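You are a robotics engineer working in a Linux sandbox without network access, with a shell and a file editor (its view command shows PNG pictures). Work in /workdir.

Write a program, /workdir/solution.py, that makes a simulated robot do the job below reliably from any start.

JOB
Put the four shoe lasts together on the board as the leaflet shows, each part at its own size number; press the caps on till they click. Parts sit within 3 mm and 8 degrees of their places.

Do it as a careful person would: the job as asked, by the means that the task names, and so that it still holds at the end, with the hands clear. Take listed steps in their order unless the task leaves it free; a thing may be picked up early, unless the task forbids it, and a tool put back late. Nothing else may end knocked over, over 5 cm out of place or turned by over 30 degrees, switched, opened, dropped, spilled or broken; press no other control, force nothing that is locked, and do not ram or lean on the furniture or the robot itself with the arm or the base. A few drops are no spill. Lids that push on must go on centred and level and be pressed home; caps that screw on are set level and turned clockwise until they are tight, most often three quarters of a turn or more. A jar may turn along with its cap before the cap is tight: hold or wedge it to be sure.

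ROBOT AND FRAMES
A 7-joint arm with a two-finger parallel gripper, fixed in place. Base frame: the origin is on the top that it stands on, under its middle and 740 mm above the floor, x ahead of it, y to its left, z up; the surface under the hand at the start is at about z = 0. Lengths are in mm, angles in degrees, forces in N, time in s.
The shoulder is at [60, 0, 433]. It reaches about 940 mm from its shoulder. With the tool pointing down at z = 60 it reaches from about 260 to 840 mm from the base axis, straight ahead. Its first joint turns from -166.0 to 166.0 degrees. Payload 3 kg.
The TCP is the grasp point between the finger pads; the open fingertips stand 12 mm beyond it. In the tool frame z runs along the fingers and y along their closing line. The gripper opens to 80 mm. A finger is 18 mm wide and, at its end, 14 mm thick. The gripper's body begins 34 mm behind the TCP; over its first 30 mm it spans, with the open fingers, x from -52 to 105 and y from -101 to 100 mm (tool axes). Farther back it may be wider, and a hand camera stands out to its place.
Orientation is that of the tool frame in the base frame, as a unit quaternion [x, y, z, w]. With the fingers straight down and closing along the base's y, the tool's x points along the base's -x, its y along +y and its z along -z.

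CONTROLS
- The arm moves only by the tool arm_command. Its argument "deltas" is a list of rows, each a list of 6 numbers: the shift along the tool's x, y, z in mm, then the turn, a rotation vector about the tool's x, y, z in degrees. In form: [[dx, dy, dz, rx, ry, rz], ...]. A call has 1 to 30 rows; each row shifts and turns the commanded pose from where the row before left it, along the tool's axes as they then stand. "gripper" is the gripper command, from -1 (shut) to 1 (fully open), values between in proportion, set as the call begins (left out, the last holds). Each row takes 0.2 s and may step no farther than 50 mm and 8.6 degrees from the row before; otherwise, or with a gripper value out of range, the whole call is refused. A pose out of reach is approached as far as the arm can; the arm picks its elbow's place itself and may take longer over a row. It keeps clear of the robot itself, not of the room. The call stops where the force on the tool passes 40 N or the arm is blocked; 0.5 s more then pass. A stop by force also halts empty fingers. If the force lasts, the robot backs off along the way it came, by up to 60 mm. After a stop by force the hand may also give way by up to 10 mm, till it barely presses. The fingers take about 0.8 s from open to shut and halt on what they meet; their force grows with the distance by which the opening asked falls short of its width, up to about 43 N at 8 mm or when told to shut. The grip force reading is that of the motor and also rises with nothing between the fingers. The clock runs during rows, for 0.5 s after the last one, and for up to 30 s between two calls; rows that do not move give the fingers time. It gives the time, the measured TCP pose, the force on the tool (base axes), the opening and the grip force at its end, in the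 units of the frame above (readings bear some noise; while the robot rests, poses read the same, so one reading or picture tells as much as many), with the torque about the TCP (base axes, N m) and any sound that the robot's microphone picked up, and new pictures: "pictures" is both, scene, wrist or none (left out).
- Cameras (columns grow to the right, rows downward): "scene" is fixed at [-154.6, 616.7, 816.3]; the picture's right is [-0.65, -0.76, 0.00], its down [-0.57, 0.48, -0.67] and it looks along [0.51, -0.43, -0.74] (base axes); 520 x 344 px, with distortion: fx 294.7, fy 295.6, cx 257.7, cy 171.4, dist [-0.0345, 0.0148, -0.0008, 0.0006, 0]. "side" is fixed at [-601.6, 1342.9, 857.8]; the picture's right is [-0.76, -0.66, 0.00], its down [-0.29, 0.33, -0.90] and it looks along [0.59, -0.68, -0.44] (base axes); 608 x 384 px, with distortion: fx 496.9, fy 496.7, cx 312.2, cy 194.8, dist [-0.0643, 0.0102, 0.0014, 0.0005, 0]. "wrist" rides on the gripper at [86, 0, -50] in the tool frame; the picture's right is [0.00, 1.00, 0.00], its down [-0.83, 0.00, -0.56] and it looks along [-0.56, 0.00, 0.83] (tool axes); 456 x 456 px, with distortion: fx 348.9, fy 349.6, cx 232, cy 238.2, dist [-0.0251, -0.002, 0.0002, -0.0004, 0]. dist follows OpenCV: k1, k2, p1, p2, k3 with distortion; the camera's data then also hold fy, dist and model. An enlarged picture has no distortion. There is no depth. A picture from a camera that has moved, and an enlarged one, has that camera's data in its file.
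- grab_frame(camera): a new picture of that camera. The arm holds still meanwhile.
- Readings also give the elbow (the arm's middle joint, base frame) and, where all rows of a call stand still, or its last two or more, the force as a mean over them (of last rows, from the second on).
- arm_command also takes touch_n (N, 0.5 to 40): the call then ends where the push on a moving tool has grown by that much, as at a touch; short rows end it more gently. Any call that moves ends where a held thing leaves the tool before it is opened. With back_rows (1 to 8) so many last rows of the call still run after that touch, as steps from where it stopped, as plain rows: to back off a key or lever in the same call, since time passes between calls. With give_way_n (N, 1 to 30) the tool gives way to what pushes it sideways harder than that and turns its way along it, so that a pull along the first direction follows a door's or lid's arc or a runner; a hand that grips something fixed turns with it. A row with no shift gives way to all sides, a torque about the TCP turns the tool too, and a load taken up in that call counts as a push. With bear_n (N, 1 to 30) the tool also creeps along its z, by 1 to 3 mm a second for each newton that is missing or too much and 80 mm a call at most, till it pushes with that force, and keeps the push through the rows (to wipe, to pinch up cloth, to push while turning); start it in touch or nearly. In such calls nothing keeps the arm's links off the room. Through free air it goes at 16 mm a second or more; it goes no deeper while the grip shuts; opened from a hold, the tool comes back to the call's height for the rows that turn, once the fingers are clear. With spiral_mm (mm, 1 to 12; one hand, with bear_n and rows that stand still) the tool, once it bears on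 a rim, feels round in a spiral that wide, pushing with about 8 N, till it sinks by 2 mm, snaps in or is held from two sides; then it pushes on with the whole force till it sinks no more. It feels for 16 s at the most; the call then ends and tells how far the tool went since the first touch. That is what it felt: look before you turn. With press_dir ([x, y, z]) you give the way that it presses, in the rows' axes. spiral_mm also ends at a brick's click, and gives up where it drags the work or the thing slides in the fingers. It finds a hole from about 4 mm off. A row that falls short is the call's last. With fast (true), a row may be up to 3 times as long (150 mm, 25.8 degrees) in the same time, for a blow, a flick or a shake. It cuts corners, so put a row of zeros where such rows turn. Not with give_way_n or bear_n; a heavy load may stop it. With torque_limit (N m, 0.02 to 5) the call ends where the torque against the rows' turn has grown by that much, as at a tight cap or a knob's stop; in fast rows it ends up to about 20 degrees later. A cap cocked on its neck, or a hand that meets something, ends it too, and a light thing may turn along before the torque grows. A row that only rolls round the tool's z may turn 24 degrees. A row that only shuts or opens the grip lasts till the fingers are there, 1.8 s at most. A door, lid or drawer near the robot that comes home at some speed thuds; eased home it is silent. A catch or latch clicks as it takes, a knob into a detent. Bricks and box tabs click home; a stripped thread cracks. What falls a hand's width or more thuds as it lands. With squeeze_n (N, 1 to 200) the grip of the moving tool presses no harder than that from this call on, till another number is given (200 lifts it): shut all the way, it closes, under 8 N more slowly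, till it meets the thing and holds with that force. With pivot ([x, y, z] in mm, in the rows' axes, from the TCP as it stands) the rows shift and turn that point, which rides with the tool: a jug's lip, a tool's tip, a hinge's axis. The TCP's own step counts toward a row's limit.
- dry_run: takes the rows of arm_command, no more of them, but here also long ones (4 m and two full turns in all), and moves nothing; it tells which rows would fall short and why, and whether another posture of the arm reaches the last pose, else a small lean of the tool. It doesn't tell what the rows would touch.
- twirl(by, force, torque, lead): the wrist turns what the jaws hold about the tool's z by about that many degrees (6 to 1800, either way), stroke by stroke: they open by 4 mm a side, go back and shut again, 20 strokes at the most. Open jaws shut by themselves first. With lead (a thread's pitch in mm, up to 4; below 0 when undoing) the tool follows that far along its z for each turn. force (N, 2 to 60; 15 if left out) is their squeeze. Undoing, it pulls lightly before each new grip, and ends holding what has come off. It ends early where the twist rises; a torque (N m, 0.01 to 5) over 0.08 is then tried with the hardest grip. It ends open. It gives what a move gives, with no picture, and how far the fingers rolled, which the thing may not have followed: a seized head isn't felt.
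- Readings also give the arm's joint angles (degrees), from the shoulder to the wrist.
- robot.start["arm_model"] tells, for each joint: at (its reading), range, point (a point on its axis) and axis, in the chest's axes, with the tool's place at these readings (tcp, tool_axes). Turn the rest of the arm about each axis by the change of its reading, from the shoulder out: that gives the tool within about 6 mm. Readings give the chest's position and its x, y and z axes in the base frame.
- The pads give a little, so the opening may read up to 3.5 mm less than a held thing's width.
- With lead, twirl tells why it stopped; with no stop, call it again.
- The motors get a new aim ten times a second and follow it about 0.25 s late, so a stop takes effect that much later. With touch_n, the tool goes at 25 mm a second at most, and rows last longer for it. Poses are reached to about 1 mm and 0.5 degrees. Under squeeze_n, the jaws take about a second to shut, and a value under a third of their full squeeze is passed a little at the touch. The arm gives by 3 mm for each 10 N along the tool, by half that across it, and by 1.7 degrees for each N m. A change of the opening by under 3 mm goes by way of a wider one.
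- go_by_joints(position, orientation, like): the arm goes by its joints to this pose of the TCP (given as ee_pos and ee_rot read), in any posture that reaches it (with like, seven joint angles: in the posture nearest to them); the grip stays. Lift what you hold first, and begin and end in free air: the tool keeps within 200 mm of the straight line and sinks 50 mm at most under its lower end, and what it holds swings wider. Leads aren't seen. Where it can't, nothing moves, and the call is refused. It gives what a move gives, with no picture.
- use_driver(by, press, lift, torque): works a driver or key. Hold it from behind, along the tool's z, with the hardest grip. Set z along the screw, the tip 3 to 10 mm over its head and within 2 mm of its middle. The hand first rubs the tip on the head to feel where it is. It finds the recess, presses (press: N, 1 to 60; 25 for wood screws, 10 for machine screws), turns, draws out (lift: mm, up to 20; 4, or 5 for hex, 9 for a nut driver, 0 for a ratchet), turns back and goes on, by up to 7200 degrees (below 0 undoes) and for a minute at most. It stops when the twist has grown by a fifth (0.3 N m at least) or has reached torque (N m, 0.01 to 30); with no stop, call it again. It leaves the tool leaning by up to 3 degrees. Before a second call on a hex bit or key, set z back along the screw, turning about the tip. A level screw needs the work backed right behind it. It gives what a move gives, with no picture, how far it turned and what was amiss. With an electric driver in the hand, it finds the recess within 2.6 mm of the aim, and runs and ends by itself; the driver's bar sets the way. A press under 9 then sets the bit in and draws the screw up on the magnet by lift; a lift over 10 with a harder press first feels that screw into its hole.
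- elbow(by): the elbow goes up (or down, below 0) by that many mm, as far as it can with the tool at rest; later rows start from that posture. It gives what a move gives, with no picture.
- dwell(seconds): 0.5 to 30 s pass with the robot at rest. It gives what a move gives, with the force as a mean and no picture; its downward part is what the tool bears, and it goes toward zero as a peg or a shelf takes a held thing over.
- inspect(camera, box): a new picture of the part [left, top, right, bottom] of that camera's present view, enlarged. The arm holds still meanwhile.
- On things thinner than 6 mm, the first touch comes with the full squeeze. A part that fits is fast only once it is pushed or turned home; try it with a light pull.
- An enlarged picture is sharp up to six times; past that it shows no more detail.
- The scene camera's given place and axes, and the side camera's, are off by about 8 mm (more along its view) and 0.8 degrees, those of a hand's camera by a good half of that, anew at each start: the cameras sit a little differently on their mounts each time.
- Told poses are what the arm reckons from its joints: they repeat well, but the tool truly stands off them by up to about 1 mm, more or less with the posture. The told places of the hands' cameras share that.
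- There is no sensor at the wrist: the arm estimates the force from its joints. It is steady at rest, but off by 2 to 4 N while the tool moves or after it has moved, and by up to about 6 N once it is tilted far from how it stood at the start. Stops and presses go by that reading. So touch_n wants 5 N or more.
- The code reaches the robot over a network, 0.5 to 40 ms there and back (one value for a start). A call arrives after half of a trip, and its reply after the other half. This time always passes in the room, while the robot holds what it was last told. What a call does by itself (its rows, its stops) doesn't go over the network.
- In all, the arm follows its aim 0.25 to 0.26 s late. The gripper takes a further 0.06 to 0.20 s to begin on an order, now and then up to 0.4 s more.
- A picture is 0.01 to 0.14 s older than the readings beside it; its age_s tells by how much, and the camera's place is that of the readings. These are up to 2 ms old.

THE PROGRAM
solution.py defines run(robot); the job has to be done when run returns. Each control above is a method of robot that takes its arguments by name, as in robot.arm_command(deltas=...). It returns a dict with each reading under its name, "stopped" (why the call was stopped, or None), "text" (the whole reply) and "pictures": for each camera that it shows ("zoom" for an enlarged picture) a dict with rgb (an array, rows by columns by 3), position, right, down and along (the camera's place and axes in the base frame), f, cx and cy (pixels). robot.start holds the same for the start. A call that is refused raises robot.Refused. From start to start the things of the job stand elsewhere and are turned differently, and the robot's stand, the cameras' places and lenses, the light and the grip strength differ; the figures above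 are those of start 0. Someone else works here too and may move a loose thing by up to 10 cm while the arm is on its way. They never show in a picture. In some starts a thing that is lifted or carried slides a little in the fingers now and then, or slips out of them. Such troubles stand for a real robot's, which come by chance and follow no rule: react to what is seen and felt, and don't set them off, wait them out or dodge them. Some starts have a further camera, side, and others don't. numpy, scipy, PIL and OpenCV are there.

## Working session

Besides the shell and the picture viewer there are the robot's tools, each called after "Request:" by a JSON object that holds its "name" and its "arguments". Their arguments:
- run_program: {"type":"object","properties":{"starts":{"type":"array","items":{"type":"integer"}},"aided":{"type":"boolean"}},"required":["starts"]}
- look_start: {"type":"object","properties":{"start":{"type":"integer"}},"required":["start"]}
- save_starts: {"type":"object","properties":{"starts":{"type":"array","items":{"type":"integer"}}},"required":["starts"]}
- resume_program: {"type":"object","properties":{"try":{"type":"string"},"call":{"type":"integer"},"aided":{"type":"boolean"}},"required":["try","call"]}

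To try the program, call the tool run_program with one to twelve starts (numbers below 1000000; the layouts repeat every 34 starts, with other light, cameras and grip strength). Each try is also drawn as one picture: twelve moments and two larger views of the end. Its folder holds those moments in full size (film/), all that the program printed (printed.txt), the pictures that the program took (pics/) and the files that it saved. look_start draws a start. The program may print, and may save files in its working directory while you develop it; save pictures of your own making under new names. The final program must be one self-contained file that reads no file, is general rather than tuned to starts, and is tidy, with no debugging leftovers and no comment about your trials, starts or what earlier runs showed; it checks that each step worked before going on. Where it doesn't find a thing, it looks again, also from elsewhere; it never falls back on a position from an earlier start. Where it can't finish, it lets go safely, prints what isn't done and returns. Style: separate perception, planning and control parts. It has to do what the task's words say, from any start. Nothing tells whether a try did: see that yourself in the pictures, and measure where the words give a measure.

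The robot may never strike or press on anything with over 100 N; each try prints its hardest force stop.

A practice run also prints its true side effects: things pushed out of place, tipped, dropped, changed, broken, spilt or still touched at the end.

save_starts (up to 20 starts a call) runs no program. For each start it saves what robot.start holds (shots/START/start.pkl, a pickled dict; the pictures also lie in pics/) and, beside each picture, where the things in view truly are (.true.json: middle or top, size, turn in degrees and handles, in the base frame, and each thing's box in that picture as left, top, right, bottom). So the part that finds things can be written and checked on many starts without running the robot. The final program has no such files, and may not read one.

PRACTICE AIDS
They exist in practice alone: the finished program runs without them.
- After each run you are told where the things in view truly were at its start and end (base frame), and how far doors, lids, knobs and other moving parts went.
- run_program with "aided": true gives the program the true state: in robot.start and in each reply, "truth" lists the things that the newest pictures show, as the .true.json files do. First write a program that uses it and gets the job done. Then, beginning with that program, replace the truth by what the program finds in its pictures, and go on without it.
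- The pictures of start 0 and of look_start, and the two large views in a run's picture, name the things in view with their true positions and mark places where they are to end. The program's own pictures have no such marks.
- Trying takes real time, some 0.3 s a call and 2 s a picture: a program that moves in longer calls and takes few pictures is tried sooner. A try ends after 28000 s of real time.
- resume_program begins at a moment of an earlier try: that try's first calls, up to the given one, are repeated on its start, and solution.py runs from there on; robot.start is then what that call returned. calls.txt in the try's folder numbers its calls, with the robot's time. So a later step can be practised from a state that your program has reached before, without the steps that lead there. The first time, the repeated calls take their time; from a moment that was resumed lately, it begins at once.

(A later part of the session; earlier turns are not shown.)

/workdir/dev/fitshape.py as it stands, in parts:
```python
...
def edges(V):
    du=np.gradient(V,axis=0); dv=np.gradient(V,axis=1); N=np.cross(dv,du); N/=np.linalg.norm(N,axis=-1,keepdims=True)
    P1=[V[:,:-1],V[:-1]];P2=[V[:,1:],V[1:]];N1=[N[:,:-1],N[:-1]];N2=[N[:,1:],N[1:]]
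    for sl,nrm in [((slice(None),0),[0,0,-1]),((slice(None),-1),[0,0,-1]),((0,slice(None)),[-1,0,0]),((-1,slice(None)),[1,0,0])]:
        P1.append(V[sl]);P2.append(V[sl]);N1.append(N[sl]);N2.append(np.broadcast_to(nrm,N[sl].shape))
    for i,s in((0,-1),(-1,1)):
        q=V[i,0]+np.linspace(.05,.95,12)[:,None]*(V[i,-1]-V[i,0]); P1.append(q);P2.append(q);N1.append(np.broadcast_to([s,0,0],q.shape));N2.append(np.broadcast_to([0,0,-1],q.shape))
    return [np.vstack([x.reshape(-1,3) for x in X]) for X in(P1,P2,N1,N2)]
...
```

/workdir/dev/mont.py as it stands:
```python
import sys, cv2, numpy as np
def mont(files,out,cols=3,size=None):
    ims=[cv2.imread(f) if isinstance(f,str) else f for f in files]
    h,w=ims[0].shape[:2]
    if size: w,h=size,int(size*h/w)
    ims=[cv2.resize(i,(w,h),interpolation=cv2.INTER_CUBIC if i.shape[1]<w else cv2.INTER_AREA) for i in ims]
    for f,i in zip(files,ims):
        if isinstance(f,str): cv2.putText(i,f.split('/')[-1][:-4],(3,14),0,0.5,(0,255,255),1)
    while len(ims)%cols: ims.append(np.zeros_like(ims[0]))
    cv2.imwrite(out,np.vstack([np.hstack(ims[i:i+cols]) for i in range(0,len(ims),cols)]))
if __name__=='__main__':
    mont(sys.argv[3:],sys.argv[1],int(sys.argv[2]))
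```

View /workdir/pics/a.png

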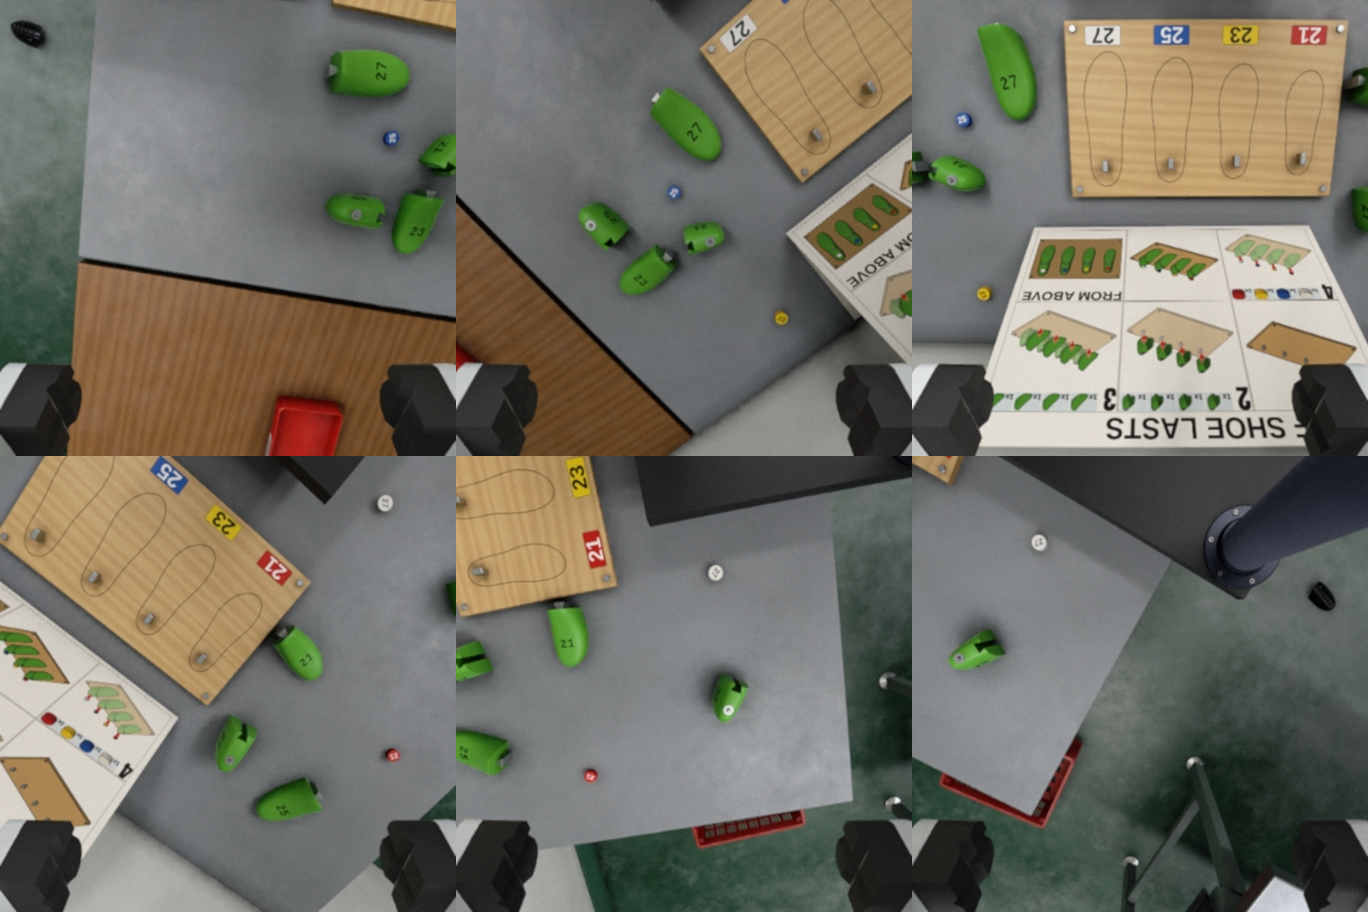

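View /workdir/pics/b.png

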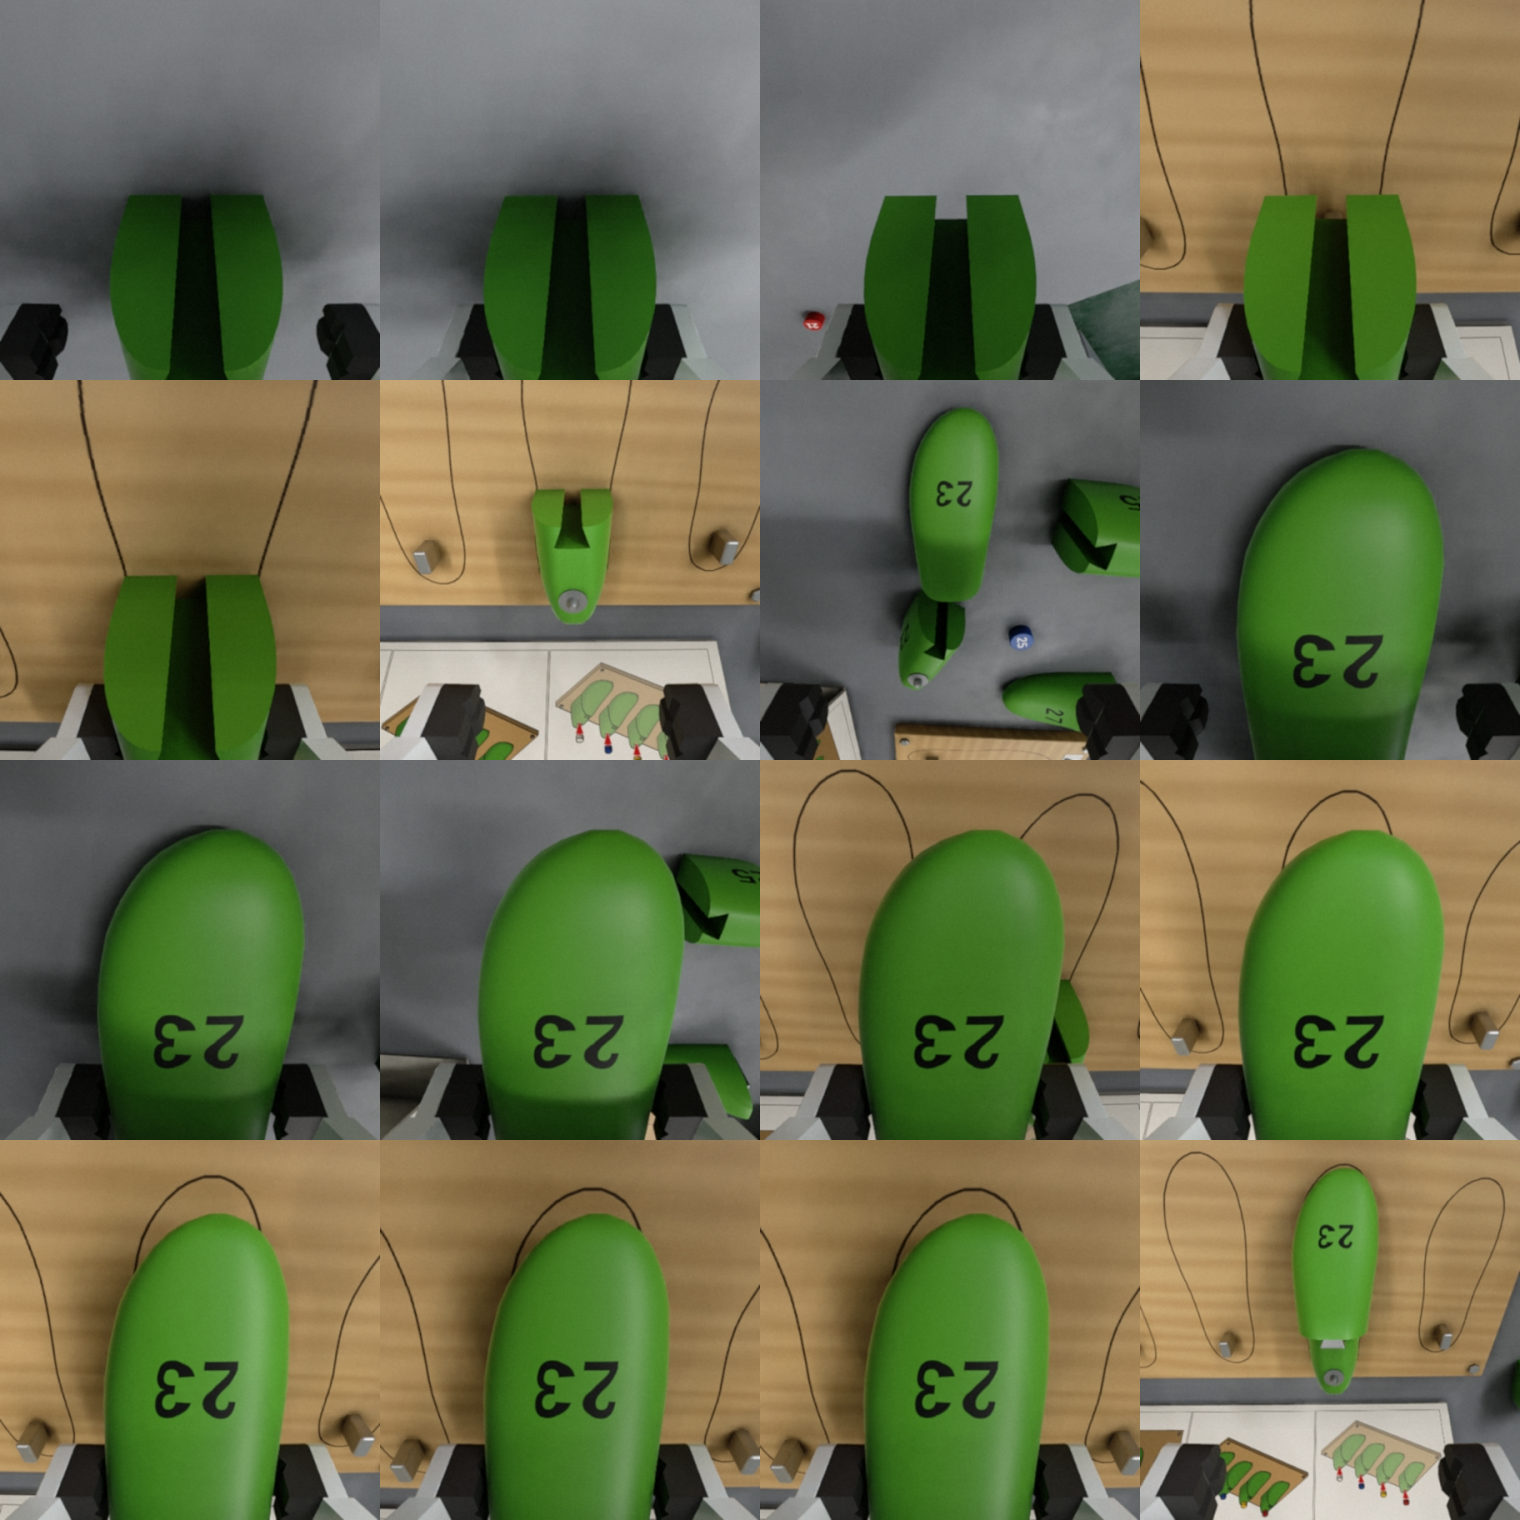

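```bash
cd /workdir && cat > /tmp/v.py <<'E'
import sys; sys.path.insert(0,'dev')
import pickle, numpy as np, cv2, json, glob
from mont import mont
L=pickle.load(open('runs/008_start0/ex5.pkl','rb'))
mont([l['pic']['rgb'][...,::-1].copy() for l in L][16:25:1],'pics/b.png',5,300)
P=[];names=set()
for s in range(34):
    th={}
    for f in glob.glob(f'shots/{s}/pics/*.true.json'):
        for t in json.load(open(f))['things']:
            names.add(t['name']); th[tuple(t['centre'])]=t
    for c,t in th.items(): P.append((s,c[0],c[1],t['name']))
    if len(th)!=12: print(s,len(th))
print(names)
A=np.array([p[1:3] for p in P]); az=np.degrees(np.arctan2(A[:,1],A[:,0]-60)); r=np.hypot(A[:,1],A[:,0]-60)
print(np.percentile(az,[0,1,5,95,99,100]).round(),np.percentile(r,[0,1,5,50,95,99,100]).round())
S=[pickle.load(open(f'shots/{s}/start.pkl','rb')) for s in range(34)]
print(np.array([s['ee_pos'] for s in S]).round()[::3].tolist()); print([s['joint angles'][6] for s in S])
print(S[0].keys()); print(S[0]['arm_model'])
E
python /tmp/v.py
```

```text
1 13
2 13
3 13
8 13
9 13
11 13
12 13
14 13
15 13
16 13
17 13
19 13
20 11
22 13
23 13
24 13
25 13
26 13
27 13
30 13
31 13
33 13
{'heel block', 'last forepart', 'leaflet', 'size cap'}
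[-130. -104.  -79.   92.  108.  120.] [121. 206. 266. 471. 660. 714. 797.]
[[300.0, -382.0, 303.0], [511.0, 222.0, 331.0], [316.0, -385.0, 333.0], [546.0, 96.0, 342.0], [455.0, -170.0, 335.0], [528.0, 165.0, 266.0], [470.0, -121.0, 286.0], [190.0, -362.0, 341.0], [104.0, -467.0, 317.0], [471.0, 127.0, 286.0], [484.0, 37.0, 340.0], [485.0, 71.0, 348.0]]
[-58.0, -26.2, 31.9, 26.2, -83.9, -64.7, -56.3, -70.2, 25.3, 11.0, -24.6, -37.1, -13.3, -62.0, 12.5, 19.6, 20.0, -33.6, -8.7, -5.1, -2.4, -70.2, -37.7, 4.6, -84.5, -13.7, 6.8, 16.8, -13.2, -44.4, 4.4, -1.9, -58.6, 9.1]
dict_keys(['stopped', 'text', 'time', 'ee_pos', 'ee_rot', 'contact_force', 'wrist_torque', 'width', 'gripper_force', 'joint angles', 'elbow', 'chest position', 'chest axes', 'pictures', 'arm_model'])
{'at': [-57.9, -4.75, -0.02, 145.5, 0.0, 39.22, -58.04], 'range': [[-164.0, 164.0], [-99.0, 99.0], [-164.0, 164.0], [6.0, 174.0], [-164.0, 164.0], [-33.0, 179.0], [-209.0, 119.0]], 'point': [[60.0, 0.0, 0.0], [60.0, 0.0, 0.0], [46.1, 22.2, 314.9], [89.7, -47.5, 321.8], [252.7, -307.5, 76.6], [252.7, -307.5, 76.6], [299.5, -382.1, -30.3]], 'axis': [[0.0, 0.0, 1.0], [0.8471, 0.5314, 0.0], [-0.044, 0.0702, 0.9966], [0.8473, 0.5311, 0.0], [0.3361, -0.5362, -0.7743], [0.8474, 0.531, 0.0001], [0.0004, -0.0005, -1.0]], 'slides': [False, False, False, False, False, False, False], 'tcp': [299.5, -382.2, -130.3], 'tool_axes': [[-1.0, -0.0019, -0.0004], [-0.0019, 1.0, -0.0005], [0.0004, -0.0005, -1.0]]}
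```

View /workdir/pics/b.png

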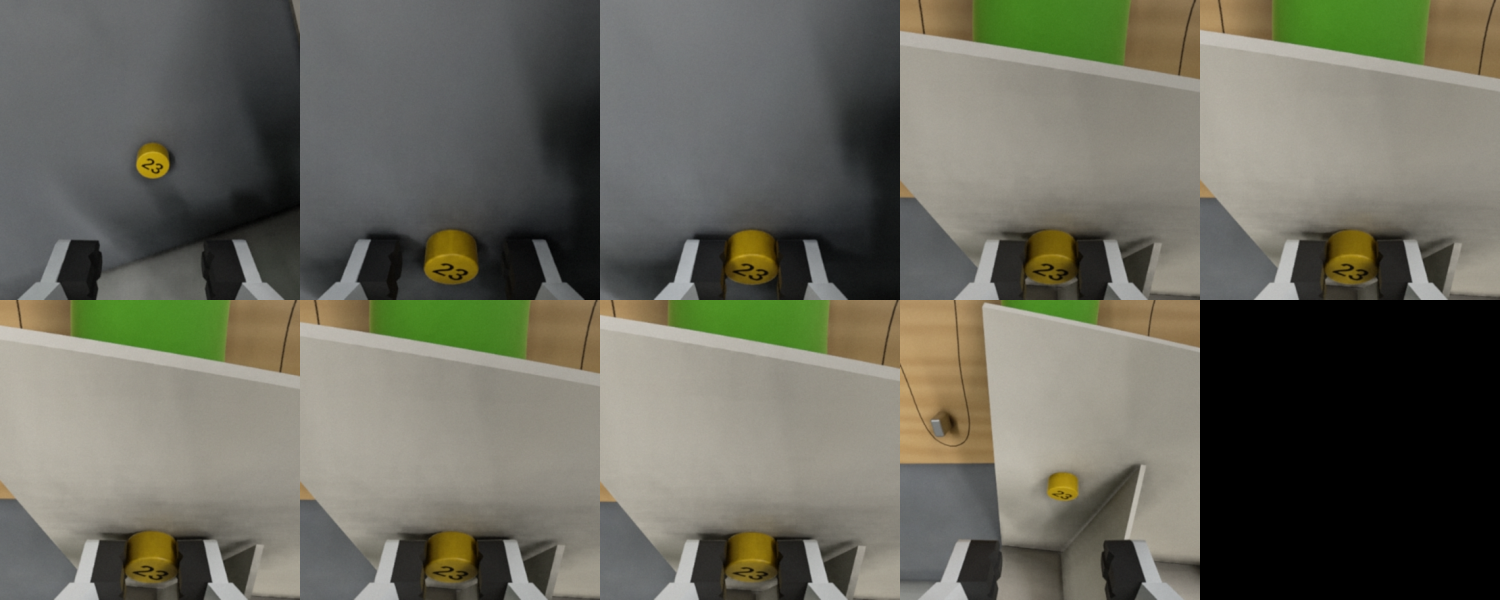

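```bash
cd /workdir && cat > dev/m0_head.py <<'E'
"""Put four shoe lasts together on their board: heels on the pegs, foreparts down the dovetails, caps on the pins.

The file has four parts: geometry, perception, planning and control.
Lengths are in mm, angles in degrees, and poses are 4 x 4 matrices in the base frame unless named otherwise.
"""
import itertools
import re
from dataclasses import dataclass, field
from functools import lru_cache

import cv2
import numpy as np
from scipy import ndimage
from scipy.interpolate import PchipInterpolator
from scipy.optimize import least_squares, linear_sum_assignment
from scipy.spatial import ConvexHull
from scipy.spatial.transform import Rotation

# ======================================================================================================================
# Geometry
#
# The frame of a last lies in its sole, in the middle of the joint, with x toward the toe. The board's frame is that of
# a last in the middle of the board. The frame of a cap lies in the middle of its open end.
# ======================================================================================================================

HEEL, FOREPART, CAP = "heel", "forepart", "cap"
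SIZES = (21, 23, 25, 27)
LANE_Y = {21: -138.0, 23: -46.0, 25: 46.0, 27: 138.0}
BOARD_TOP = 15.0
BOARD_BOX = np.array([[-87.0, -189.0, -BOARD_TOP], [147.0, 189.0, 0.0]])
PEG_BOX = np.array([[-8.0, -4.0, 0.0], [8.0, 4.0, 20.0]])
TENON_BOX = np.array([[-9.0, -7.0, 4.0], [0.0, 7.0, 42.0]])
SLOT_BOX = np.array([[-9.5, -8.0, -1.0], [0.5, 8.0, 65.0]])
CAP_RADIUS, CAP_HEIGHT, PIN_HEIGHT = 10.0, 11.0, 5.0
LEAFLET_WIDTH, LEAFLET_HEIGHT, LEAFLET_LEAN, LEAFLET_DEPTH = 420.0, 265.0, 135.0, 195.0
SHOULDER = np.array([60.0, 0.0, 433.0])

# The lasts' profile from heel (0) to toe (1): width, middle line, top and sole, for size 21.
JOINT = 0.4
PROFILE = np.array([
    # along, width, middle, top, sole
    [0.00, 0.100, 0.00, 31.3, 0.00],
    [0.01, 0.243, 0.00, 40.6, 0.00],
    [0.03, 0.421, 0.00, 47.8, 0.00],
    [0.06, 0.559, 0.00, 52.4, 0.00],
    [0.10, 0.654, 0.00, 54.0, 0.00],
    [0.15, 0.722, 0.00, 54.3, 0.00],
    [0.20, 0.752, 0.00, 53.9, 0.00],
    [0.25, 0.766, 0.00, 53.6, 0.00],
    [0.30, 0.774, 0.00, 53.0, 0.00],
    [0.35, 0.782, 0.00, 52.2, 0.00],
    [0.40, 0.797, 0.00, 51.0, 0.00],
    [0.45, 0.829, 0.00, 47.8, 0.00],
    [0.50, 0.871, 0.00, 42.2, 0.00],
    [0.55, 0.914, -0.07, 37.2, 0.00],
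    [0.60, 0.949, -0.30, 33.0, 0.00],
    [0.65, 0.979, -0.66, 29.0, 0.00],
    [0.70, 0.991, -1.10, 26.0, 0.00],
    [0.75, 0.978, -1.75, 23.5, 0.00],
    [0.80, 0.939, -2.50, 21.6, 0.00],
    [0.85, 0.877, -3.38, 20.1, 0.20],
    [0.90, 0.762, -4.30, 18.6, 1.56],
    [0.94, 0.616, -5.28, 17.0, 3.62],
    [0.97, 0.454, -6.10, 15.3, 5.19],
    [0.99, 0.266, -6.60, 12.2, 6.38],
    [1.00, 0.100, -6.80, 9.6, 8.00]])
SECTION_EXPONENT = 3.0


def pose(position=(0.0, 0.0, 0.0), rotation=None):
    matrix = np.eye(4)
    matrix[:3, 3] = position
    if rotation is not None:
        matrix[:3, :3] = rotation
    return matrix


def shift(x=0.0, y=0.0, z=0.0):
    return pose((x, y, z))


def turn(x=0.0, y=0.0, z=0.0):
    """The pose that turns by this rotation vector."""
    return pose(rotation=Rotation.from_rotvec([x, y, z], degrees=True).as_matrix())


def inverse(frame):
    return pose(-frame[:3, :3].T @ frame[:3, 3], frame[:3, :3].T)


def carry(frame, points):
    """Points given in a frame, as seen from outside it."""
    return np.asarray(points, float) @ frame[:3, :3].T + frame[:3, 3]


def difference(first, second):
    """Shift and rotation vector that lead from the first pose to the second, in the first one's axes."""
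    step = inverse(first) @ second
    return np.r_[step[:3, 3], Rotation.from_matrix(step[:3, :3]).as_rotvec(degrees=True)]


def stepped(frame, step):
    return frame @ shift(*step[:3]) @ turn(*step[3:])


def heading(vector):
    return np.degrees(np.arctan2(vector[1], vector[0]))


def wrapped(angle):
    return (angle + 180.0) % 360.0 - 180.0


def unit(vectors):
    return vectors / (np.linalg.norm(vectors, axis=-1, keepdims=True) + 1e-12)


def corners(box):
    return np.array(list(itertools.product(*np.transpose(box))))


def box_distance(points, box):
    """Signed distance of points from a box that is given by its lowest and highest corner."""
    outside = np.maximum(box[0] - points, points - box[1])
    return np.linalg.norm(np.maximum(outside, 0.0), axis=-1) + np.minimum(outside.max(axis=-1), 0.0)


def last_length(size):
    return size * 20.0 / 3.0


def last_width(size):
    return 50.1 + 1.5 * (size - 21)


def joint_height(size):
    return 51.0 + 1.38 * (size - 21)


def peg_x(size):
    return -0.24 * last_length(size)


def seat_height(size):
    """Height over the sole of the disc on which the cap sits."""
    return 55.3 + 1.45 * (size - 21)


def last_profile(size, along):
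    """x, half width, middle line, top and sole of a last at these shares of its length."""
    width, middle, top, sole = PchipInterpolator(PROFILE[:, 0], PROFILE[:, 1:])(along).T
    rise = joint_height(size) / joint_height(21)
    return (along - JOINT) * last_length(size), width * last_width(size) / 2, middle, top * rise, sole * rise


class Shape:
    """A body lofted through convex rings, with boxes where fittings hide its surface."""

    def __init__(self, rings, fittings=()):
        self.rings, self.fittings = rings, fittings
        self.points = np.vstack([rings[::2, ::3].reshape(-1, 3), rings[-1, ::3]] + [corners(box) for box in fittings])
        self.centre = (rings.min(axis=(0, 1)) + rings.max(axis=(0, 1))) / 2
        ends = np.broadcast_to(rings[[0, -1]].mean(axis=1, keepdims=True), (2,) + rings.shape[1:])
        grid = np.concatenate([ends[:1], rings, ends[1:]])
        beside = np.roll(grid, -1, axis=1)
        faces = unit(np.cross(beside[:-1] - grid[1:], beside[1:] - grid[:-1]))
        self.edges = np.concatenate([(grid + beside)[1:-1], (grid[:-1] + grid[1:])[1:-1]]).reshape(-1, 3) / 2
        self.one_side = np.concatenate([faces[:-1], faces[1:-1]]).reshape(-1, 3)
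        self.other_side = np.concatenate([faces[1:], np.roll(faces, 1, axis=1)[1:-1]]).reshape(-1, 3)

    def contour(self, eye):
        """Points where the surface turns away from the eye, and its normals there."""
        rays = self.edges - eye
        one, other = (rays * self.one_side).sum(1), (rays * self.other_side).sum(1)
        found = one * other < 0
        share = (one[found] / (one - other)[found])[:, None]
        return self.edges[found], unit((1 - share) * self.one_side[found] + share * self.other_side[found])


@lru_cache(maxsize=None)
def shape_of(kind, size):
    if kind == CAP:
        angle = np.radians(np.arange(0, 360, 7.5))
        circle = CAP_RADIUS * np.c_[np.cos(angle), np.sin(angle), 0 * angle]
        return Shape(np.array([circle + [0, 0, z] for z in np.linspace(0, CAP_HEIGHT, 7)]))
    if kind == HEEL:
        along = np.r_[0, 0.005, 0.01, 0.02, 0.03, 0.045, np.linspace(0.06, JOINT, 18)]
        pin = np.array([[-7.0, -7.0, -3.0], [7.0, 7.0, PIN_HEIGHT]]) + [peg_x(size), 0, seat_height(size)]
        fittings = (pin,)
    else:
        along = np.r_[np.linspace(JOINT, 0.94, 28), 0.955, 0.97, 0.98, 0.99, 0.995, 1]
        fittings = (TENON_BOX,)
    angle = np.linspace(0, np.pi, 41)
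    arch = np.c_[np.cos(angle), np.abs(np.sin(angle))]
    arch /= np.linalg.norm(arch, ord=SECTION_EXPONENT, axis=1, keepdims=True)
    across, up = np.vstack([arch, np.c_[np.linspace(-1, 1, 18)[1:-1], np.zeros(16)]]).T
    x, half, middle, top, sole = (column[:, None] for column in last_profile(size, along))
    return Shape(np.stack([x + 0 * up, middle + half * across, sole + (top - sole) * up], axis=-1), fittings)


@dataclass(eq=False)
class Thing:
    kind: str
    size: int
    pose: np.ndarray = None
    placed: bool = False
    failures: int = 0

    @property
    def shape(self):
        return shape_of(self.kind, self.size)

    @property
    def centre(self):
        return carry(self.pose, self.shape.centre)

    def __str__(self):
        return f"{self.kind} {self.size}"


def finger_boxes(opening):
    """The two fingers in the tool frame: for each the tip and the shank."""
    half = opening / 2
    left = [np.array([[-9.0, half, -8.0], [9.0, half + 14, 12.0]]),
            np.array([[-10.5, half, -34.0], [10.5, half + 25, -8.0]])]
    return left + [np.sort(box * [1, -1, 1], axis=0) for box in left]

E
cat > dev/m1_perc.py <<'E'

# ======================================================================================================================
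# Perception
#
# Everything is measured with the wrist camera, by laying the known shapes over its pictures.
# ======================================================================================================================

TOLD_MOUNT = pose((86.5, 0.0, -51.25), [[0, -0.8266, -0.5628], [1, 0, 0], [0, -0.5628, 0.8266]])
RESTING = np.array([30.0, 30.0, 1e-3, 1e-3, 1e-3, 30.0])


class View:
    """One picture of the wrist camera, with the fingers where they stood."""

    def __init__(self, picture, opening):
        self.raw = picture["rgb"].astype(np.float32)
        self.focal = np.array([picture["f"], picture.get("fy", picture["f"])])
        self.middle = np.array([picture["cx"], picture["cy"]]) - 0.5
        self.distortion = np.array(picture.get("dist", np.zeros(5)), float)
        axes = Rotation.from_matrix(np.transpose([picture["right"], picture["down"], picture["along"]]))
        self.told = pose(picture["position"], axes.as_matrix())
        self.tool = self.told @ inverse(TOLD_MOUNT)
        self.fingers = [(self.tool, box) for box in finger_boxes(opening)]
        self.calibrate(np.zeros(6))
        self.balance(np.ones(3))

    def calibrate(self, mount_error):
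        self.camera = stepped(self.told, mount_error)
        self.eye = self.camera[:3, 3]

    def balance(self, gains):
        self.rgb = self.raw * gains.astype(np.float32)
        self.green = greenness(cv2.GaussianBlur(self.rgb, (0, 0), 0.7)) > 0.5

    def _distort(self, flat):
        k1, k2, p1, p2, _ = self.distortion
        x, y = flat[..., 0], flat[..., 1]
        square = x * x + y * y
        radial = 1 + k1 * square + k2 * square ** 2
        return np.stack([x * radial + 2 * p1 * x * y + p2 * (square + 2 * x * x),
                         y * radial + 2 * p2 * x * y + p1 * (square + 2 * y * y)], axis=-1)

    def project(self, points):
        local = (points - self.eye) @ self.camera[:3, :3]
        flat = np.clip(local[..., :2] / np.maximum(local[..., 2:], 1e-3), -1.5, 1.5)
        return self.middle + self.focal * self._distort(flat)

    def rays(self, pixels):
        flat = wanted = (pixels - self.middle) / self.focal
        for _ in range(4):
            flat = flat + wanted - self._distort(flat)
        return unit(np.concatenate([flat, np.ones_like(flat[..., :1])], axis=-1)) @ self.camera[:3, :3].T

    def on_level(self, pixels, height):
        rays = self.rays(pixels)
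        return self.eye + rays * (height - self.eye[2]) / np.minimum(rays[..., 2:], -1e-3)

    def inside(self, pixels, border=3):
        return ((pixels >= border) & (pixels <= np.array(self.raw.shape[1::-1]) - 1 - border)).all(axis=-1)

    def sample(self, pixels, image=None):
        """Colours at a grid of pixel positions."""
        grid = pixels.astype(np.float32)
        return cv2.remap(self.rgb if image is None else image, grid[..., 0], grid[..., 1], cv2.INTER_LINEAR,
                         borderMode=cv2.BORDER_REPLICATE)

    def shows(self, points, blinds=()):
        """Which points are in the picture, with neither a finger nor one of these (pose, box) pairs in the way."""
        seen = self.inside(self.project(points))
        for frame, box in list(blinds) + self.fingers:
            start, ends = carry(inverse(frame), self.eye), carry(inverse(frame), points)
            crossings = (box[:, None] + [[[-1.5]], [[1.5]]] - start) / (ends - start + 1e-9)
            seen &= crossings.min(axis=0).max(axis=1) > np.minimum(crossings.max(axis=0).min(axis=1), 1.0)
        return seen

    def cover(self, point_sets, grow=0):
        """Mask of the pixels within the convex hull of any of these sets of points."""
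        mask = np.zeros(self.green.shape, np.uint8)
        for pixels in point_sets:
            cv2.fillConvexPoly(mask, cv2.convexHull(np.round(pixels * 8).astype(np.int32)), 1, shift=3)
        return (cv2.dilate(mask, np.ones((2 * grow + 1,) * 2)) if grow else mask) > 0

    def silhouette(self, shape, frame, grow=0):
        rings = self.project(carry(frame, np.concatenate([shape.rings[:-1:2], shape.rings[-1:]])))
        return self.cover(np.concatenate([rings[:-1], rings[1:]], axis=1), grow)

    def box_mask(self, boxes, grow=0):
        return self.cover([self.project(carry(frame, corners(box))) for frame, box in boxes], grow)


# ---- Colours: each gives about 1 for its colour and 0 for others -----------------------------------------------------

def greenness(rgb):
    red, green, blue = np.moveaxis(rgb, -1, 0)
    return np.clip(np.minimum((green - red) / 0.35, (green - blue) / 0.7) / (green + 6), 0, 1)


def woodness(rgb):
    red, green, blue = np.moveaxis(rgb, -1, 0)
    return ((green > 0.7 * red) & (green < 0.92 * red) & (blue > 0.28 * red) & (blue < 0.75 * red)) * 1.0


def redness(rgb):
    red, green, blue = np.moveaxis(rgb, -1, 0)
    return np.clip((red - 1.5 * np.maximum(green, blue)) / (red + 10) / 0.4, 0, 1)


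def yellowness(rgb):
    red, green, blue = np.moveaxis(rgb, -1, 0)
    strength = np.clip((np.minimum(red, green) - 1.8 * blue) / (green + 10) / 0.5, 0, 1)
    return strength * ((green > 0.6 * red) & (green < 1.05 * red))


def blueness(rgb):
    red, green, blue = np.moveaxis(rgb, -1, 0)
    return np.clip((blue - np.maximum(1.2 * red, green)) / (blue + 10) / 0.4, 0, 1)


CAP_COLOUR = {21: redness, 23: yellowness, 25: blueness}


def grey_gains(views):
    """Gains of the three channels that turn the grey of the room neutral."""
    colours = np.vstack([view.raw[::4, ::4].reshape(-1, 3) for view in views])
    grey = (np.ptp(colours, axis=1) < 0.3 * colours.max(axis=1)) & (colours.min(axis=1) > 50)
    tint = np.median(colours[grey] / colours[grey].mean(axis=1, keepdims=True), axis=0)
    return 1 / tint


# ---- The board and the camera's mount --------------------------------------------------------------------------------

@lru_cache(maxsize=None)
def board_outlines():
    """Points and normals of the four outlines that are printed on the board."""
    points, normals = [], []
    along = (1 - np.cos(np.linspace(0.2, np.pi - 0.2, 60))) / 2
    for size in SIZES:
        x, half, middle, _, _ = last_profile(size, along)
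        for side in (-1, 1):
            line = np.c_[x, LANE_Y[size] + middle + side * half, 0 * x]
            points.append(line)
            normals.append(unit(np.cross([0, 0, 1], np.gradient(line, axis=0))))
    return np.vstack(points), np.vstack(normals)


def board_pose(x, y, yaw):
    return shift(x, y, BOARD_TOP) @ turn(z=yaw)


def rough_board(views):
    """The patch of light wood that has the board's size, with the toes toward the robot; None if there is none."""
    step = 3.0
    axis = np.arange(-800, 800, step)
    ground = np.stack(np.broadcast_arrays(axis[None], axis[:, None], BOARD_TOP), axis=-1)
    votes = np.zeros(ground.shape[:2])
    for view in views:
        pixels = view.project(ground)
        seen = view.inside(pixels) & (view.sample(pixels, view.box_mask(view.fingers, 12).astype(np.uint8)) == 0)
        votes += seen * (woodness(view.sample(pixels)) - 0.4)
    wood = ndimage.binary_opening(ndimage.binary_fill_holes(ndimage.binary_closing(votes > 0)), iterations=5)
    best, least = None, 60.0
    for patch in cv2.findContours(wood.astype(np.uint8), cv2.RETR_EXTERNAL, cv2.CHAIN_APPROX_SIMPLE)[0]:
        middle, sides, angle = cv2.minAreaRect(patch)
        misfit = np.abs(np.sort(sides) * step - np.ptp(BOARD_BOX, axis=0)[:2]).sum()
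        if misfit < least:
            middle = axis[0] + step * np.array(middle)
            yaw = angle + 90 * (sides[0] > sides[1])
            yaw += 180 * (abs(wrapped(yaw - heading(-middle))) > 90)
            best, least = board_pose(*middle, yaw) @ shift(x=-BOARD_BOX[:, 0].mean()), misfit
    return best


def trace_outlines(view, board, reach, hidden=None):
    """Look for the printed lines within reach (mm) of their places: which points were found, and at which pixels."""
    points, normals = board_outlines()
    world = carry(board, points)
    pixels = view.project(world)
    across = view.project(world + normals @ board[:3, :3].T) - pixels
    scale = np.linalg.norm(across, axis=1, keepdims=True)
    flank = 8
    stride = np.maximum(0.25 / scale, 0.15)
    steps = np.arange(-1, 1.01, 1 / (np.ceil(reach / stride.min()) + flank)) * (np.ceil(reach / stride.min()) + flank)
    scan = pixels[:, None] + steps[:, None] * (stride * across)[:, None]
    colours = ndimage.gaussian_filter1d(view.sample(scan), 1.5, axis=1)
    light = colours[..., 0]
    before, middle, after = light[:, :-2 * flank], light[:, flank:-flank], light[:, 2 * flank:]
    wood = woodness(colours)
    depth = ((before + after) / 2 - middle - 0.3 * np.abs(before - after)) / (before + after + 1) * 2
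    depth *= wood[:, :-2 * flank] * wood[:, 2 * flank:] * (np.abs(steps[flank:-flank] * stride) <= reach)
    rows, peak = np.arange(len(points)), np.clip(depth.argmax(axis=1), 1, depth.shape[1] - 2)
    left, top, right = (depth[rows, peak + k] for k in (-1, 0, 1))
    found = (top > 0.05) & (left > 0) & (right > 0) & view.shows(world)
    if hidden is not None:
        found &= view.sample(pixels[None], hidden.astype(np.uint8))[0] == 0
    offset = steps[peak + flank] + np.clip((right - left) / (2 * (2 * top - left - right) + 1e-9), -1, 1)
    return np.flatnonzero(found), (pixels + offset[:, None] * stride * across)[found]


def outline_errors(view, board, trace):
    points, normals = (array[trace[0]] for array in board_outlines())
    return ((carry(inverse(board), view.on_level(trace[1], BOARD_TOP)) - points) * normals).sum(axis=1)


def fit_board_and_mount(views, board, mount_error):
    """The board's pose and the error of the camera's mount that make all views agree, and how many points do."""
    values = np.r_[board[:2, 3], heading(board[:, 0]), mount_error]

    def errors(trial, traces):
        for view in views:
            view.calibrate(trial[3:])
        found = [outline_errors(view, board_pose(*trial[:3]), trace) for view, trace in zip(views, traces)]
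        return np.concatenate(found + [trial[3:] / [15, 15, 15, 1, 1, 1]])

    for reach in (12, 6, 3, 2):
        traces = [trace_outlines(view, board_pose(*values[:3]), reach) for view in views]
        values = least_squares(errors, values, args=(traces,), loss="cauchy", f_scale=reach / 5, max_nfev=12).x
        agreeing = int((np.abs(errors(values, traces)) < 0.7).sum())
    return board_pose(*values[:3]), values[3:], agreeing


def board_in_view(view, board, hidden=None):
    """The board's pose as this one picture has it, which takes out the arm's small errors at that place."""
    start = np.r_[board[:2, 3], heading(board[:, 0])]
    values = start
    for reach in (3, 1.5):
        trace = trace_outlines(view, board_pose(*values), reach, hidden)
        values = least_squares(
            lambda trial: np.r_[outline_errors(view, board_pose(*trial), trace), (trial - start) * [0.4, 0.4, 3.0]],
            values, loss="soft_l1", f_scale=0.2, max_nfev=10).x
    return board_pose(*values)


# ---- The leaflet -----------------------------------------------------------------------------------------------------

def leaflet_points(across, up):
    """Points of the leaning sheet in the leaflet's frame (foot of the sheet, x toward the reader), from shares."""
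    return np.stack(np.broadcast_arrays(-LEAFLET_LEAN * up, LEAFLET_WIDTH * across, LEAFLET_HEIGHT * up), axis=-1)


def find_leaflet(views, board):
    """The pose behind the board at which the sheet's edges part white paper from what lies around it."""
    spread, rise = np.linspace(-0.47, 0.47, 24), np.linspace(0.02, 0.6, 12)
    inner, outer = (np.vstack([leaflet_points(spread, 0.015 * side), leaflet_points(0.5 - 0.01 * side, rise),
                               leaflet_points(0.01 * side - 0.5, rise)]) for side in (1, -1))
    papers = [view.rgb.min(axis=2) for view in views]

    def contrast(grid):
        frames = np.array([board @ shift(x, y, -BOARD_TOP) @ turn(z=yaw) for x, y, yaw in grid])
        total = np.zeros(len(frames))
        for view, paper in zip(views, papers):
            pixels = [view.project(np.einsum("fij,pj->fpi", frames[:, :3, :3], points) + frames[:, None, :3, 3])
                      for points in (inner, outer)]
            ratio = np.log((view.sample(pixels[0], paper) + 5) / (view.sample(pixels[1], paper) + 5))
            total += (np.clip(ratio, -0.4, 0.4) * view.inside(pixels[0]) * view.inside(pixels[1])).sum(axis=1)
        return frames[total.argmax()], grid[total.argmax()]

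    _, rough = contrast(np.array(list(itertools.product(range(-220, -94, 5), range(-150, 151, 6), range(-10, 11, 2)))))
    return contrast(rough + np.array(list(itertools.product(range(-6, 7, 2), range(-8, 9, 2), np.arange(-2, 2.1, 0.5)))))[0]


# ---- Parts and caps --------------------------------------------------------------------------------------------------

@dataclass
class Match:
    """A pose laid over pictures: the share of the visible outline that lies on an edge, and the share in sight."""
    pose: np.ndarray
    support: float = 0.0
    in_sight: float = 0.0


def scan_edges(view, pixels, normals, reach, colour):
    """Offsets (px) along the normals at which the colour ends; NaN where it doesn't within reach."""
    steps = np.arange(-np.ceil(reach) - 4, np.ceil(reach) + 4.1, 0.5)
    scan = pixels[:, None] + steps[:, None] * normals[:, None]
    colours = view.sample(scan)
    share = colour(ndimage.uniform_filter1d(colours, 3, axis=1))
    fall = (share[:, 4:-12] - share[:, 12:-4]) * view.inside(scan[:, 4:-12], 0) * view.inside(scan[:, 12:-4], 0)
    best = (fall * (1 - 0.3 * np.abs(steps[8:-8]) / reach)).argmax(axis=1)
    rows = np.arange(len(pixels))
    window = colours[rows[:, None], best[:, None] + np.arange(17)]
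    within, beyond = window[:, :4].mean(axis=1, keepdims=True), window[:, -4:].mean(axis=1, keepdims=True)
    contrast = ((within - beyond) ** 2).sum(axis=2)
    mixture = ((window[:, 3:-3] - beyond) * (within - beyond)).sum(axis=2) / (contrast + 1e-6)
    offsets = steps[best + 8] + (np.clip(mixture, -0.2, 1.2).sum(axis=1) - 5.5) / 2
    return np.where((fall[rows, best] > 0.35) & (contrast[:, 0] > 12 ** 2), offsets, np.nan)


def measure_outline(view, thing, frame, reach, blinds=()):
    """Points and normals of the thing's visible outline, how far (mm) out of each the picture has it, and its share."""
    shape = thing.shape
    local, normals = shape.contour(carry(inverse(frame), view.eye))
    points, normals = carry(frame, local), normals @ frame[:3, :3].T
    pixels = view.project(points)
    outward = unit(view.project(points + 0.1 * normals) - pixels)
    kept = view.sample((pixels + 2.5 * outward)[None], view.silhouette(shape, frame).astype(np.uint8))[0] == 0
    kept |= ~view.inside(pixels)
    spaced = np.zeros(len(points), bool)
    spaced[np.unique(np.round(points / 1.5), axis=0, return_index=True)[1]] = True
    if thing.kind == HEEL:
        kept &= box_distance(local, SLOT_BOX) > 0
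    total = (kept & spaced).sum()
    kept &= spaced & view.shows(points, [(frame, box) for box in shape.fittings] + list(blinds))
    points, normals, pixels, outward = points[kept], normals[kept], pixels[kept], outward[kept]
    if len(points) < 5:
        return np.zeros((0, 3)), np.zeros((0, 3)), np.zeros(0), 0.0
    distance = np.linalg.norm(points - view.eye, axis=1)
    reach = max(1.5, reach * view.focal[0] / distance.mean())
    offsets = scan_edges(view, pixels, outward, reach, colour_of(thing, view, frame))
    gaps = (view.rays(pixels + offsets[:, None] * outward) * normals).sum(axis=1) * distance
    return points, normals, gaps, len(points) / total


def colour_of(thing, view, frame):
    if thing.kind != CAP:
        return greenness
    if thing.size in CAP_COLOUR:
        return CAP_COLOUR[thing.size]
    top = view.project(carry(frame, thing.shape.rings[-1] * [0.7, 0.7, 1.0]))
    white = np.percentile(view.sample(top[None]).min(axis=2), 75)
    return lambda rgb: np.clip(rgb.min(axis=-1) / (white + 1) * 2 - 0.8, 0, 1)


def fit_pose(views, thing, frame, slack=RESTING, axes=None, reaches=(6, 3, 1.5, 1.5), blinds=()):
    """Move a pose onto the edges in the pictures. slack: how far it may go along and about the given axes."""
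    axes = np.eye(3) if axes is None else axes
    moved, match = np.zeros(6), Match(frame)
    for reach in reaches:
        centre = carry(frame, thing.shape.centre)
        found = [measure_outline(view, thing, frame, reach, blinds) for view in views]
        points, normals, gaps = (np.concatenate([one[k] for one in found]) for k in range(3))
        pixel = np.concatenate([np.linalg.norm(one[0] - view.eye, axis=1) / view.focal[0]
                                for one, view in zip(found, views)])
        valid = np.isfinite(gaps)
        if valid.sum() < 8:
            return Match(frame, 0.0, max(one[3] for one in found))
        slopes = np.c_[normals @ axes, np.radians(np.cross(points - centre, normals) @ axes)][valid]
        gaps, noise, step = gaps[valid], 0.25 + 0.35 * pixel[valid], np.zeros(6)
        for tolerance in (reach, reach / 2, reach / 4, reach / 4):
            weights = 0.1 / (noise ** 2 * (1 + (gaps - slopes @ step) ** 2 / (noise ** 2 + tolerance ** 2)) ** 2)
            step = np.linalg.solve(slopes.T * weights @ slopes + np.diag(1 / slack ** 2),
                                   slopes.T * weights @ gaps - moved / slack ** 2)
        moved += step
        frame = shift(*(centre + axes @ step[:3])) @ turn(*(axes @ step[3:])) @ shift(*-centre) @ frame
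        support = np.exp(-0.125 * ((gaps - slopes @ step) / noise) ** 2).sum() / len(valid)
        match = Match(frame, support, max(one[3] for one in found))
    return match


def blobs(mask, least):
    count, labels, stats, _ = cv2.connectedComponentsWithStats(mask.astype(np.uint8))
    return [labels == k for k in range(1, count) if stats[k, cv2.CC_STAT_AREA] >= least]


def blob_centre(blob):
    rows, columns = np.nonzero(blob)
    return np.array([columns.mean(), rows.mean()])


def guess_poses(view, blob, thing, rests, count):
    """The poses on the ground whose silhouettes overlap the blob best."""
    target = blob_centre(blob)
    outline = cv2.convexHull(cv2.findNonZero(blob.astype(np.uint8))).astype(np.float32)
    area, middle = cv2.contourArea(outline), hull_centre(outline)
    guesses = []
    for rest, yaw in itertools.product(rests, range(0, 360, 15)):
        frame = turn(z=yaw) @ rest
        centre = carry(frame, thing.shape.centre)
        frame = shift(*(view.on_level(target, centre[2]) - centre)) @ frame
        hull = cv2.convexHull(view.project(carry(frame, thing.shape.rings[::2, ::4].reshape(-1, 3))).astype(np.float32))
        miss = middle - hull_centre(hull)
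        common = cv2.intersectConvexConvex(outline, hull + miss.astype(np.float32))[0]
        frame = shift(*(view.on_level(target + miss, centre[2]) - view.on_level(target, centre[2]))) @ frame
        guesses.append((common / (area + cv2.contourArea(hull) - common), frame))
    return sorted(guesses, key=lambda guess: -guess[0])[:count]


def hull_centre(hull):
    moments = cv2.moments(hull)
    return np.array([moments["m10"], moments["m01"]]) / (moments["m00"] + 1e-9)
E
cat > dev/build.sh <<'E'
cd /workdir; cat dev/m0_head.py dev/m1_perc.py $(ls dev/m2_plan.py dev/m3_ctrl.py 2>/dev/null) > dev/sol.py
E
cat > dev/p1.py <<'E'
import sys,time,pickle,glob,json; sys.path.insert(0,'dev')
from sol import *
np.set_printoptions(suppress=True,linewidth=200,precision=2)
out={}
for s in [0,1,2,3,6,9,11,12,17,18,20,27]:
    L=pickle.load(open(f'runs/009_start{s}/survey.pkl','rb')); t=time.time()
    V=[View(l['pic'],80) for l in L]; g=grey_gains(V)
    for v in V: v.balance(g)
    b=rough_board(V); t1=time.time()
    b2,m,n=fit_board_and_mount(V,b,np.zeros(6)); t2=time.time()
    lf=find_leaflet(V,b2); 
    tr=[t for l in L for t in (l['truth'] or []) if t['name']=='leaflet'][:1]
    print(s,g,difference(b,b2)[[0,1,5]],m,n,difference(b2,lf)[[0,1,5]],carry(lf,[-96.5,0,0]),heading(lf[:,0]).round(1),[(t['centre'],t['yaw']) for t in tr],round(t1-t,1),round(t2-t1,1),round(time.time()-t2,1))
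    out[s]=(V,b2,lf,{tuple(t['centre']):t for l in L for t in l['truth']})
pickle.dump(out,open('/tmp/sv.pkl','wb'))
E
sh dev/build.sh; python dev/p1.py
```

```text
0 [1.02 0.99 0.99] [-0.02  2.74  0.13] [ 1.58 -1.36 10.    0.11 -0.31 -0.01] 1395 [-135.   42.    0.] [592.62  39.3    0.  ] -179.9 [([591.0, 38.0, 133.0], -90.0)] 0.4 0.4 2.6
1 [1.   0.99 1.01] [ 2.3  -5.14  1.65] [ 3.88 -0.1   5.08 -0.1   0.39 -0.54] 1361 [-140.    -4.    -0.5] [544.96 189.63   0.  ] -179.6 [([546.0, 185.0, 133.0], -90.0)] 0.3 0.4 2.4
2 [1.08 0.98 0.96] [  8.66 -34.24   5.3 ] [30.54 -0.05  0.77  0.36  1.76 -4.68] 1420 [-120.    30.     0.5] [367.85 438.01   0.  ] -129.2 [([406.0, 407.0, 133.0], -45.0)] 0.2 0.6 2.5
3 [1.04 1.01 0.96] [ 1.18 13.12 -3.16] [-16.63   0.3    5.38   0.13  -0.56   2.56] 1391 [-130.   -48.     1.5] [537.43   9.53   0.  ] 179.1 [([536.0, 31.0, 133.0], -89.0)] 0.2 0.4 2.5
6 [0.99 1.   1.02] [ 7.11 26.55 -5.4 ] [-28.28  -2.36  -6.11  -0.02  -1.07   5.56] 1471 [-130.    90.    -3.5] [ 567.2  -214.29    0.  ] 171.1 [([586.0, -166.0, 133.0], -94.0)] 0.3 0.5 2.6
9 [1.03 0.98 0.99] [-1.34 24.58 -4.47] [-21.04   3.53   1.11  -0.1   -1.48   4.22] 1410 [-143.   -14.     0.5] [485.25 358.09  -0.  ] -138.0 [([463.0, 384.0, 133.0], -44.0)] 0.2 0.4 2.5
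11 [1.   0.97 1.04] [-6.14  6.06 -0.74] [-3.8   0.84  4.16 -0.51 -0.39  0.17] 1371 [-113.   26.   -3.] [ 467.91 -337.69    0.  ] 131.3 [([472.0, -333.0, 133.0], -138.0)] 0.2 0.3 2.7
12 [1.11 1.   0.91] [ 1.28  2.48 -1.94] [-8.13  4.87  4.28  0.32 -0.05  2.68] 1376 [-145.    32.     0.5] [553.52  32.71   0.  ] 178.6 [([551.0, 50.0, 133.0], -89.0)] 0.2 0.4 2.4
17 [1.01 1.   1.  ] [-1.72  1.26 -0.25] [-1.25  1.49  9.8   0.19 -0.08  0.39] 1400 [-118.   26.   -3.] [ 573.95 -102.77    0.  ] 176.7 [([573.0, -101.0, 133.0], -93.0)] 0.2 0.3 2.5
18 [1.02 0.99 1.  ] [ -7.47 -47.71   9.54] [53.36 -6.63  1.95 -0.25  2.13 -9.13] 1421 [-122.   26.    1.] [586.46  -8.07   0.  ] -169.5 [([577.0, -95.0, 133.0], -89.0)] 0.3 0.5 2.8
20 [1.05 1.01 0.95] [ 11.58 -20.91   4.11] [22.54 -6.04 -3.54 -0.06  0.86 -4.24] 1460 [-135.   -2.    0.] [581.68 169.48   0.  ] -175.9 [([591.0, 130.0, 133.0], -90.0)] 0.3 0.4 2.4
27 [1.06 1.   0.95] [  3.75 -14.66   2.38] [12.39 -2.01 -1.94 -0.46  0.74 -2.8 ] 1445 [-135.    0.    0.] [583.96 161.47   0.  ] -176.6 [([590.0, 132.0, 133.0], -90.0)] 0.2 0.4 2.4
```

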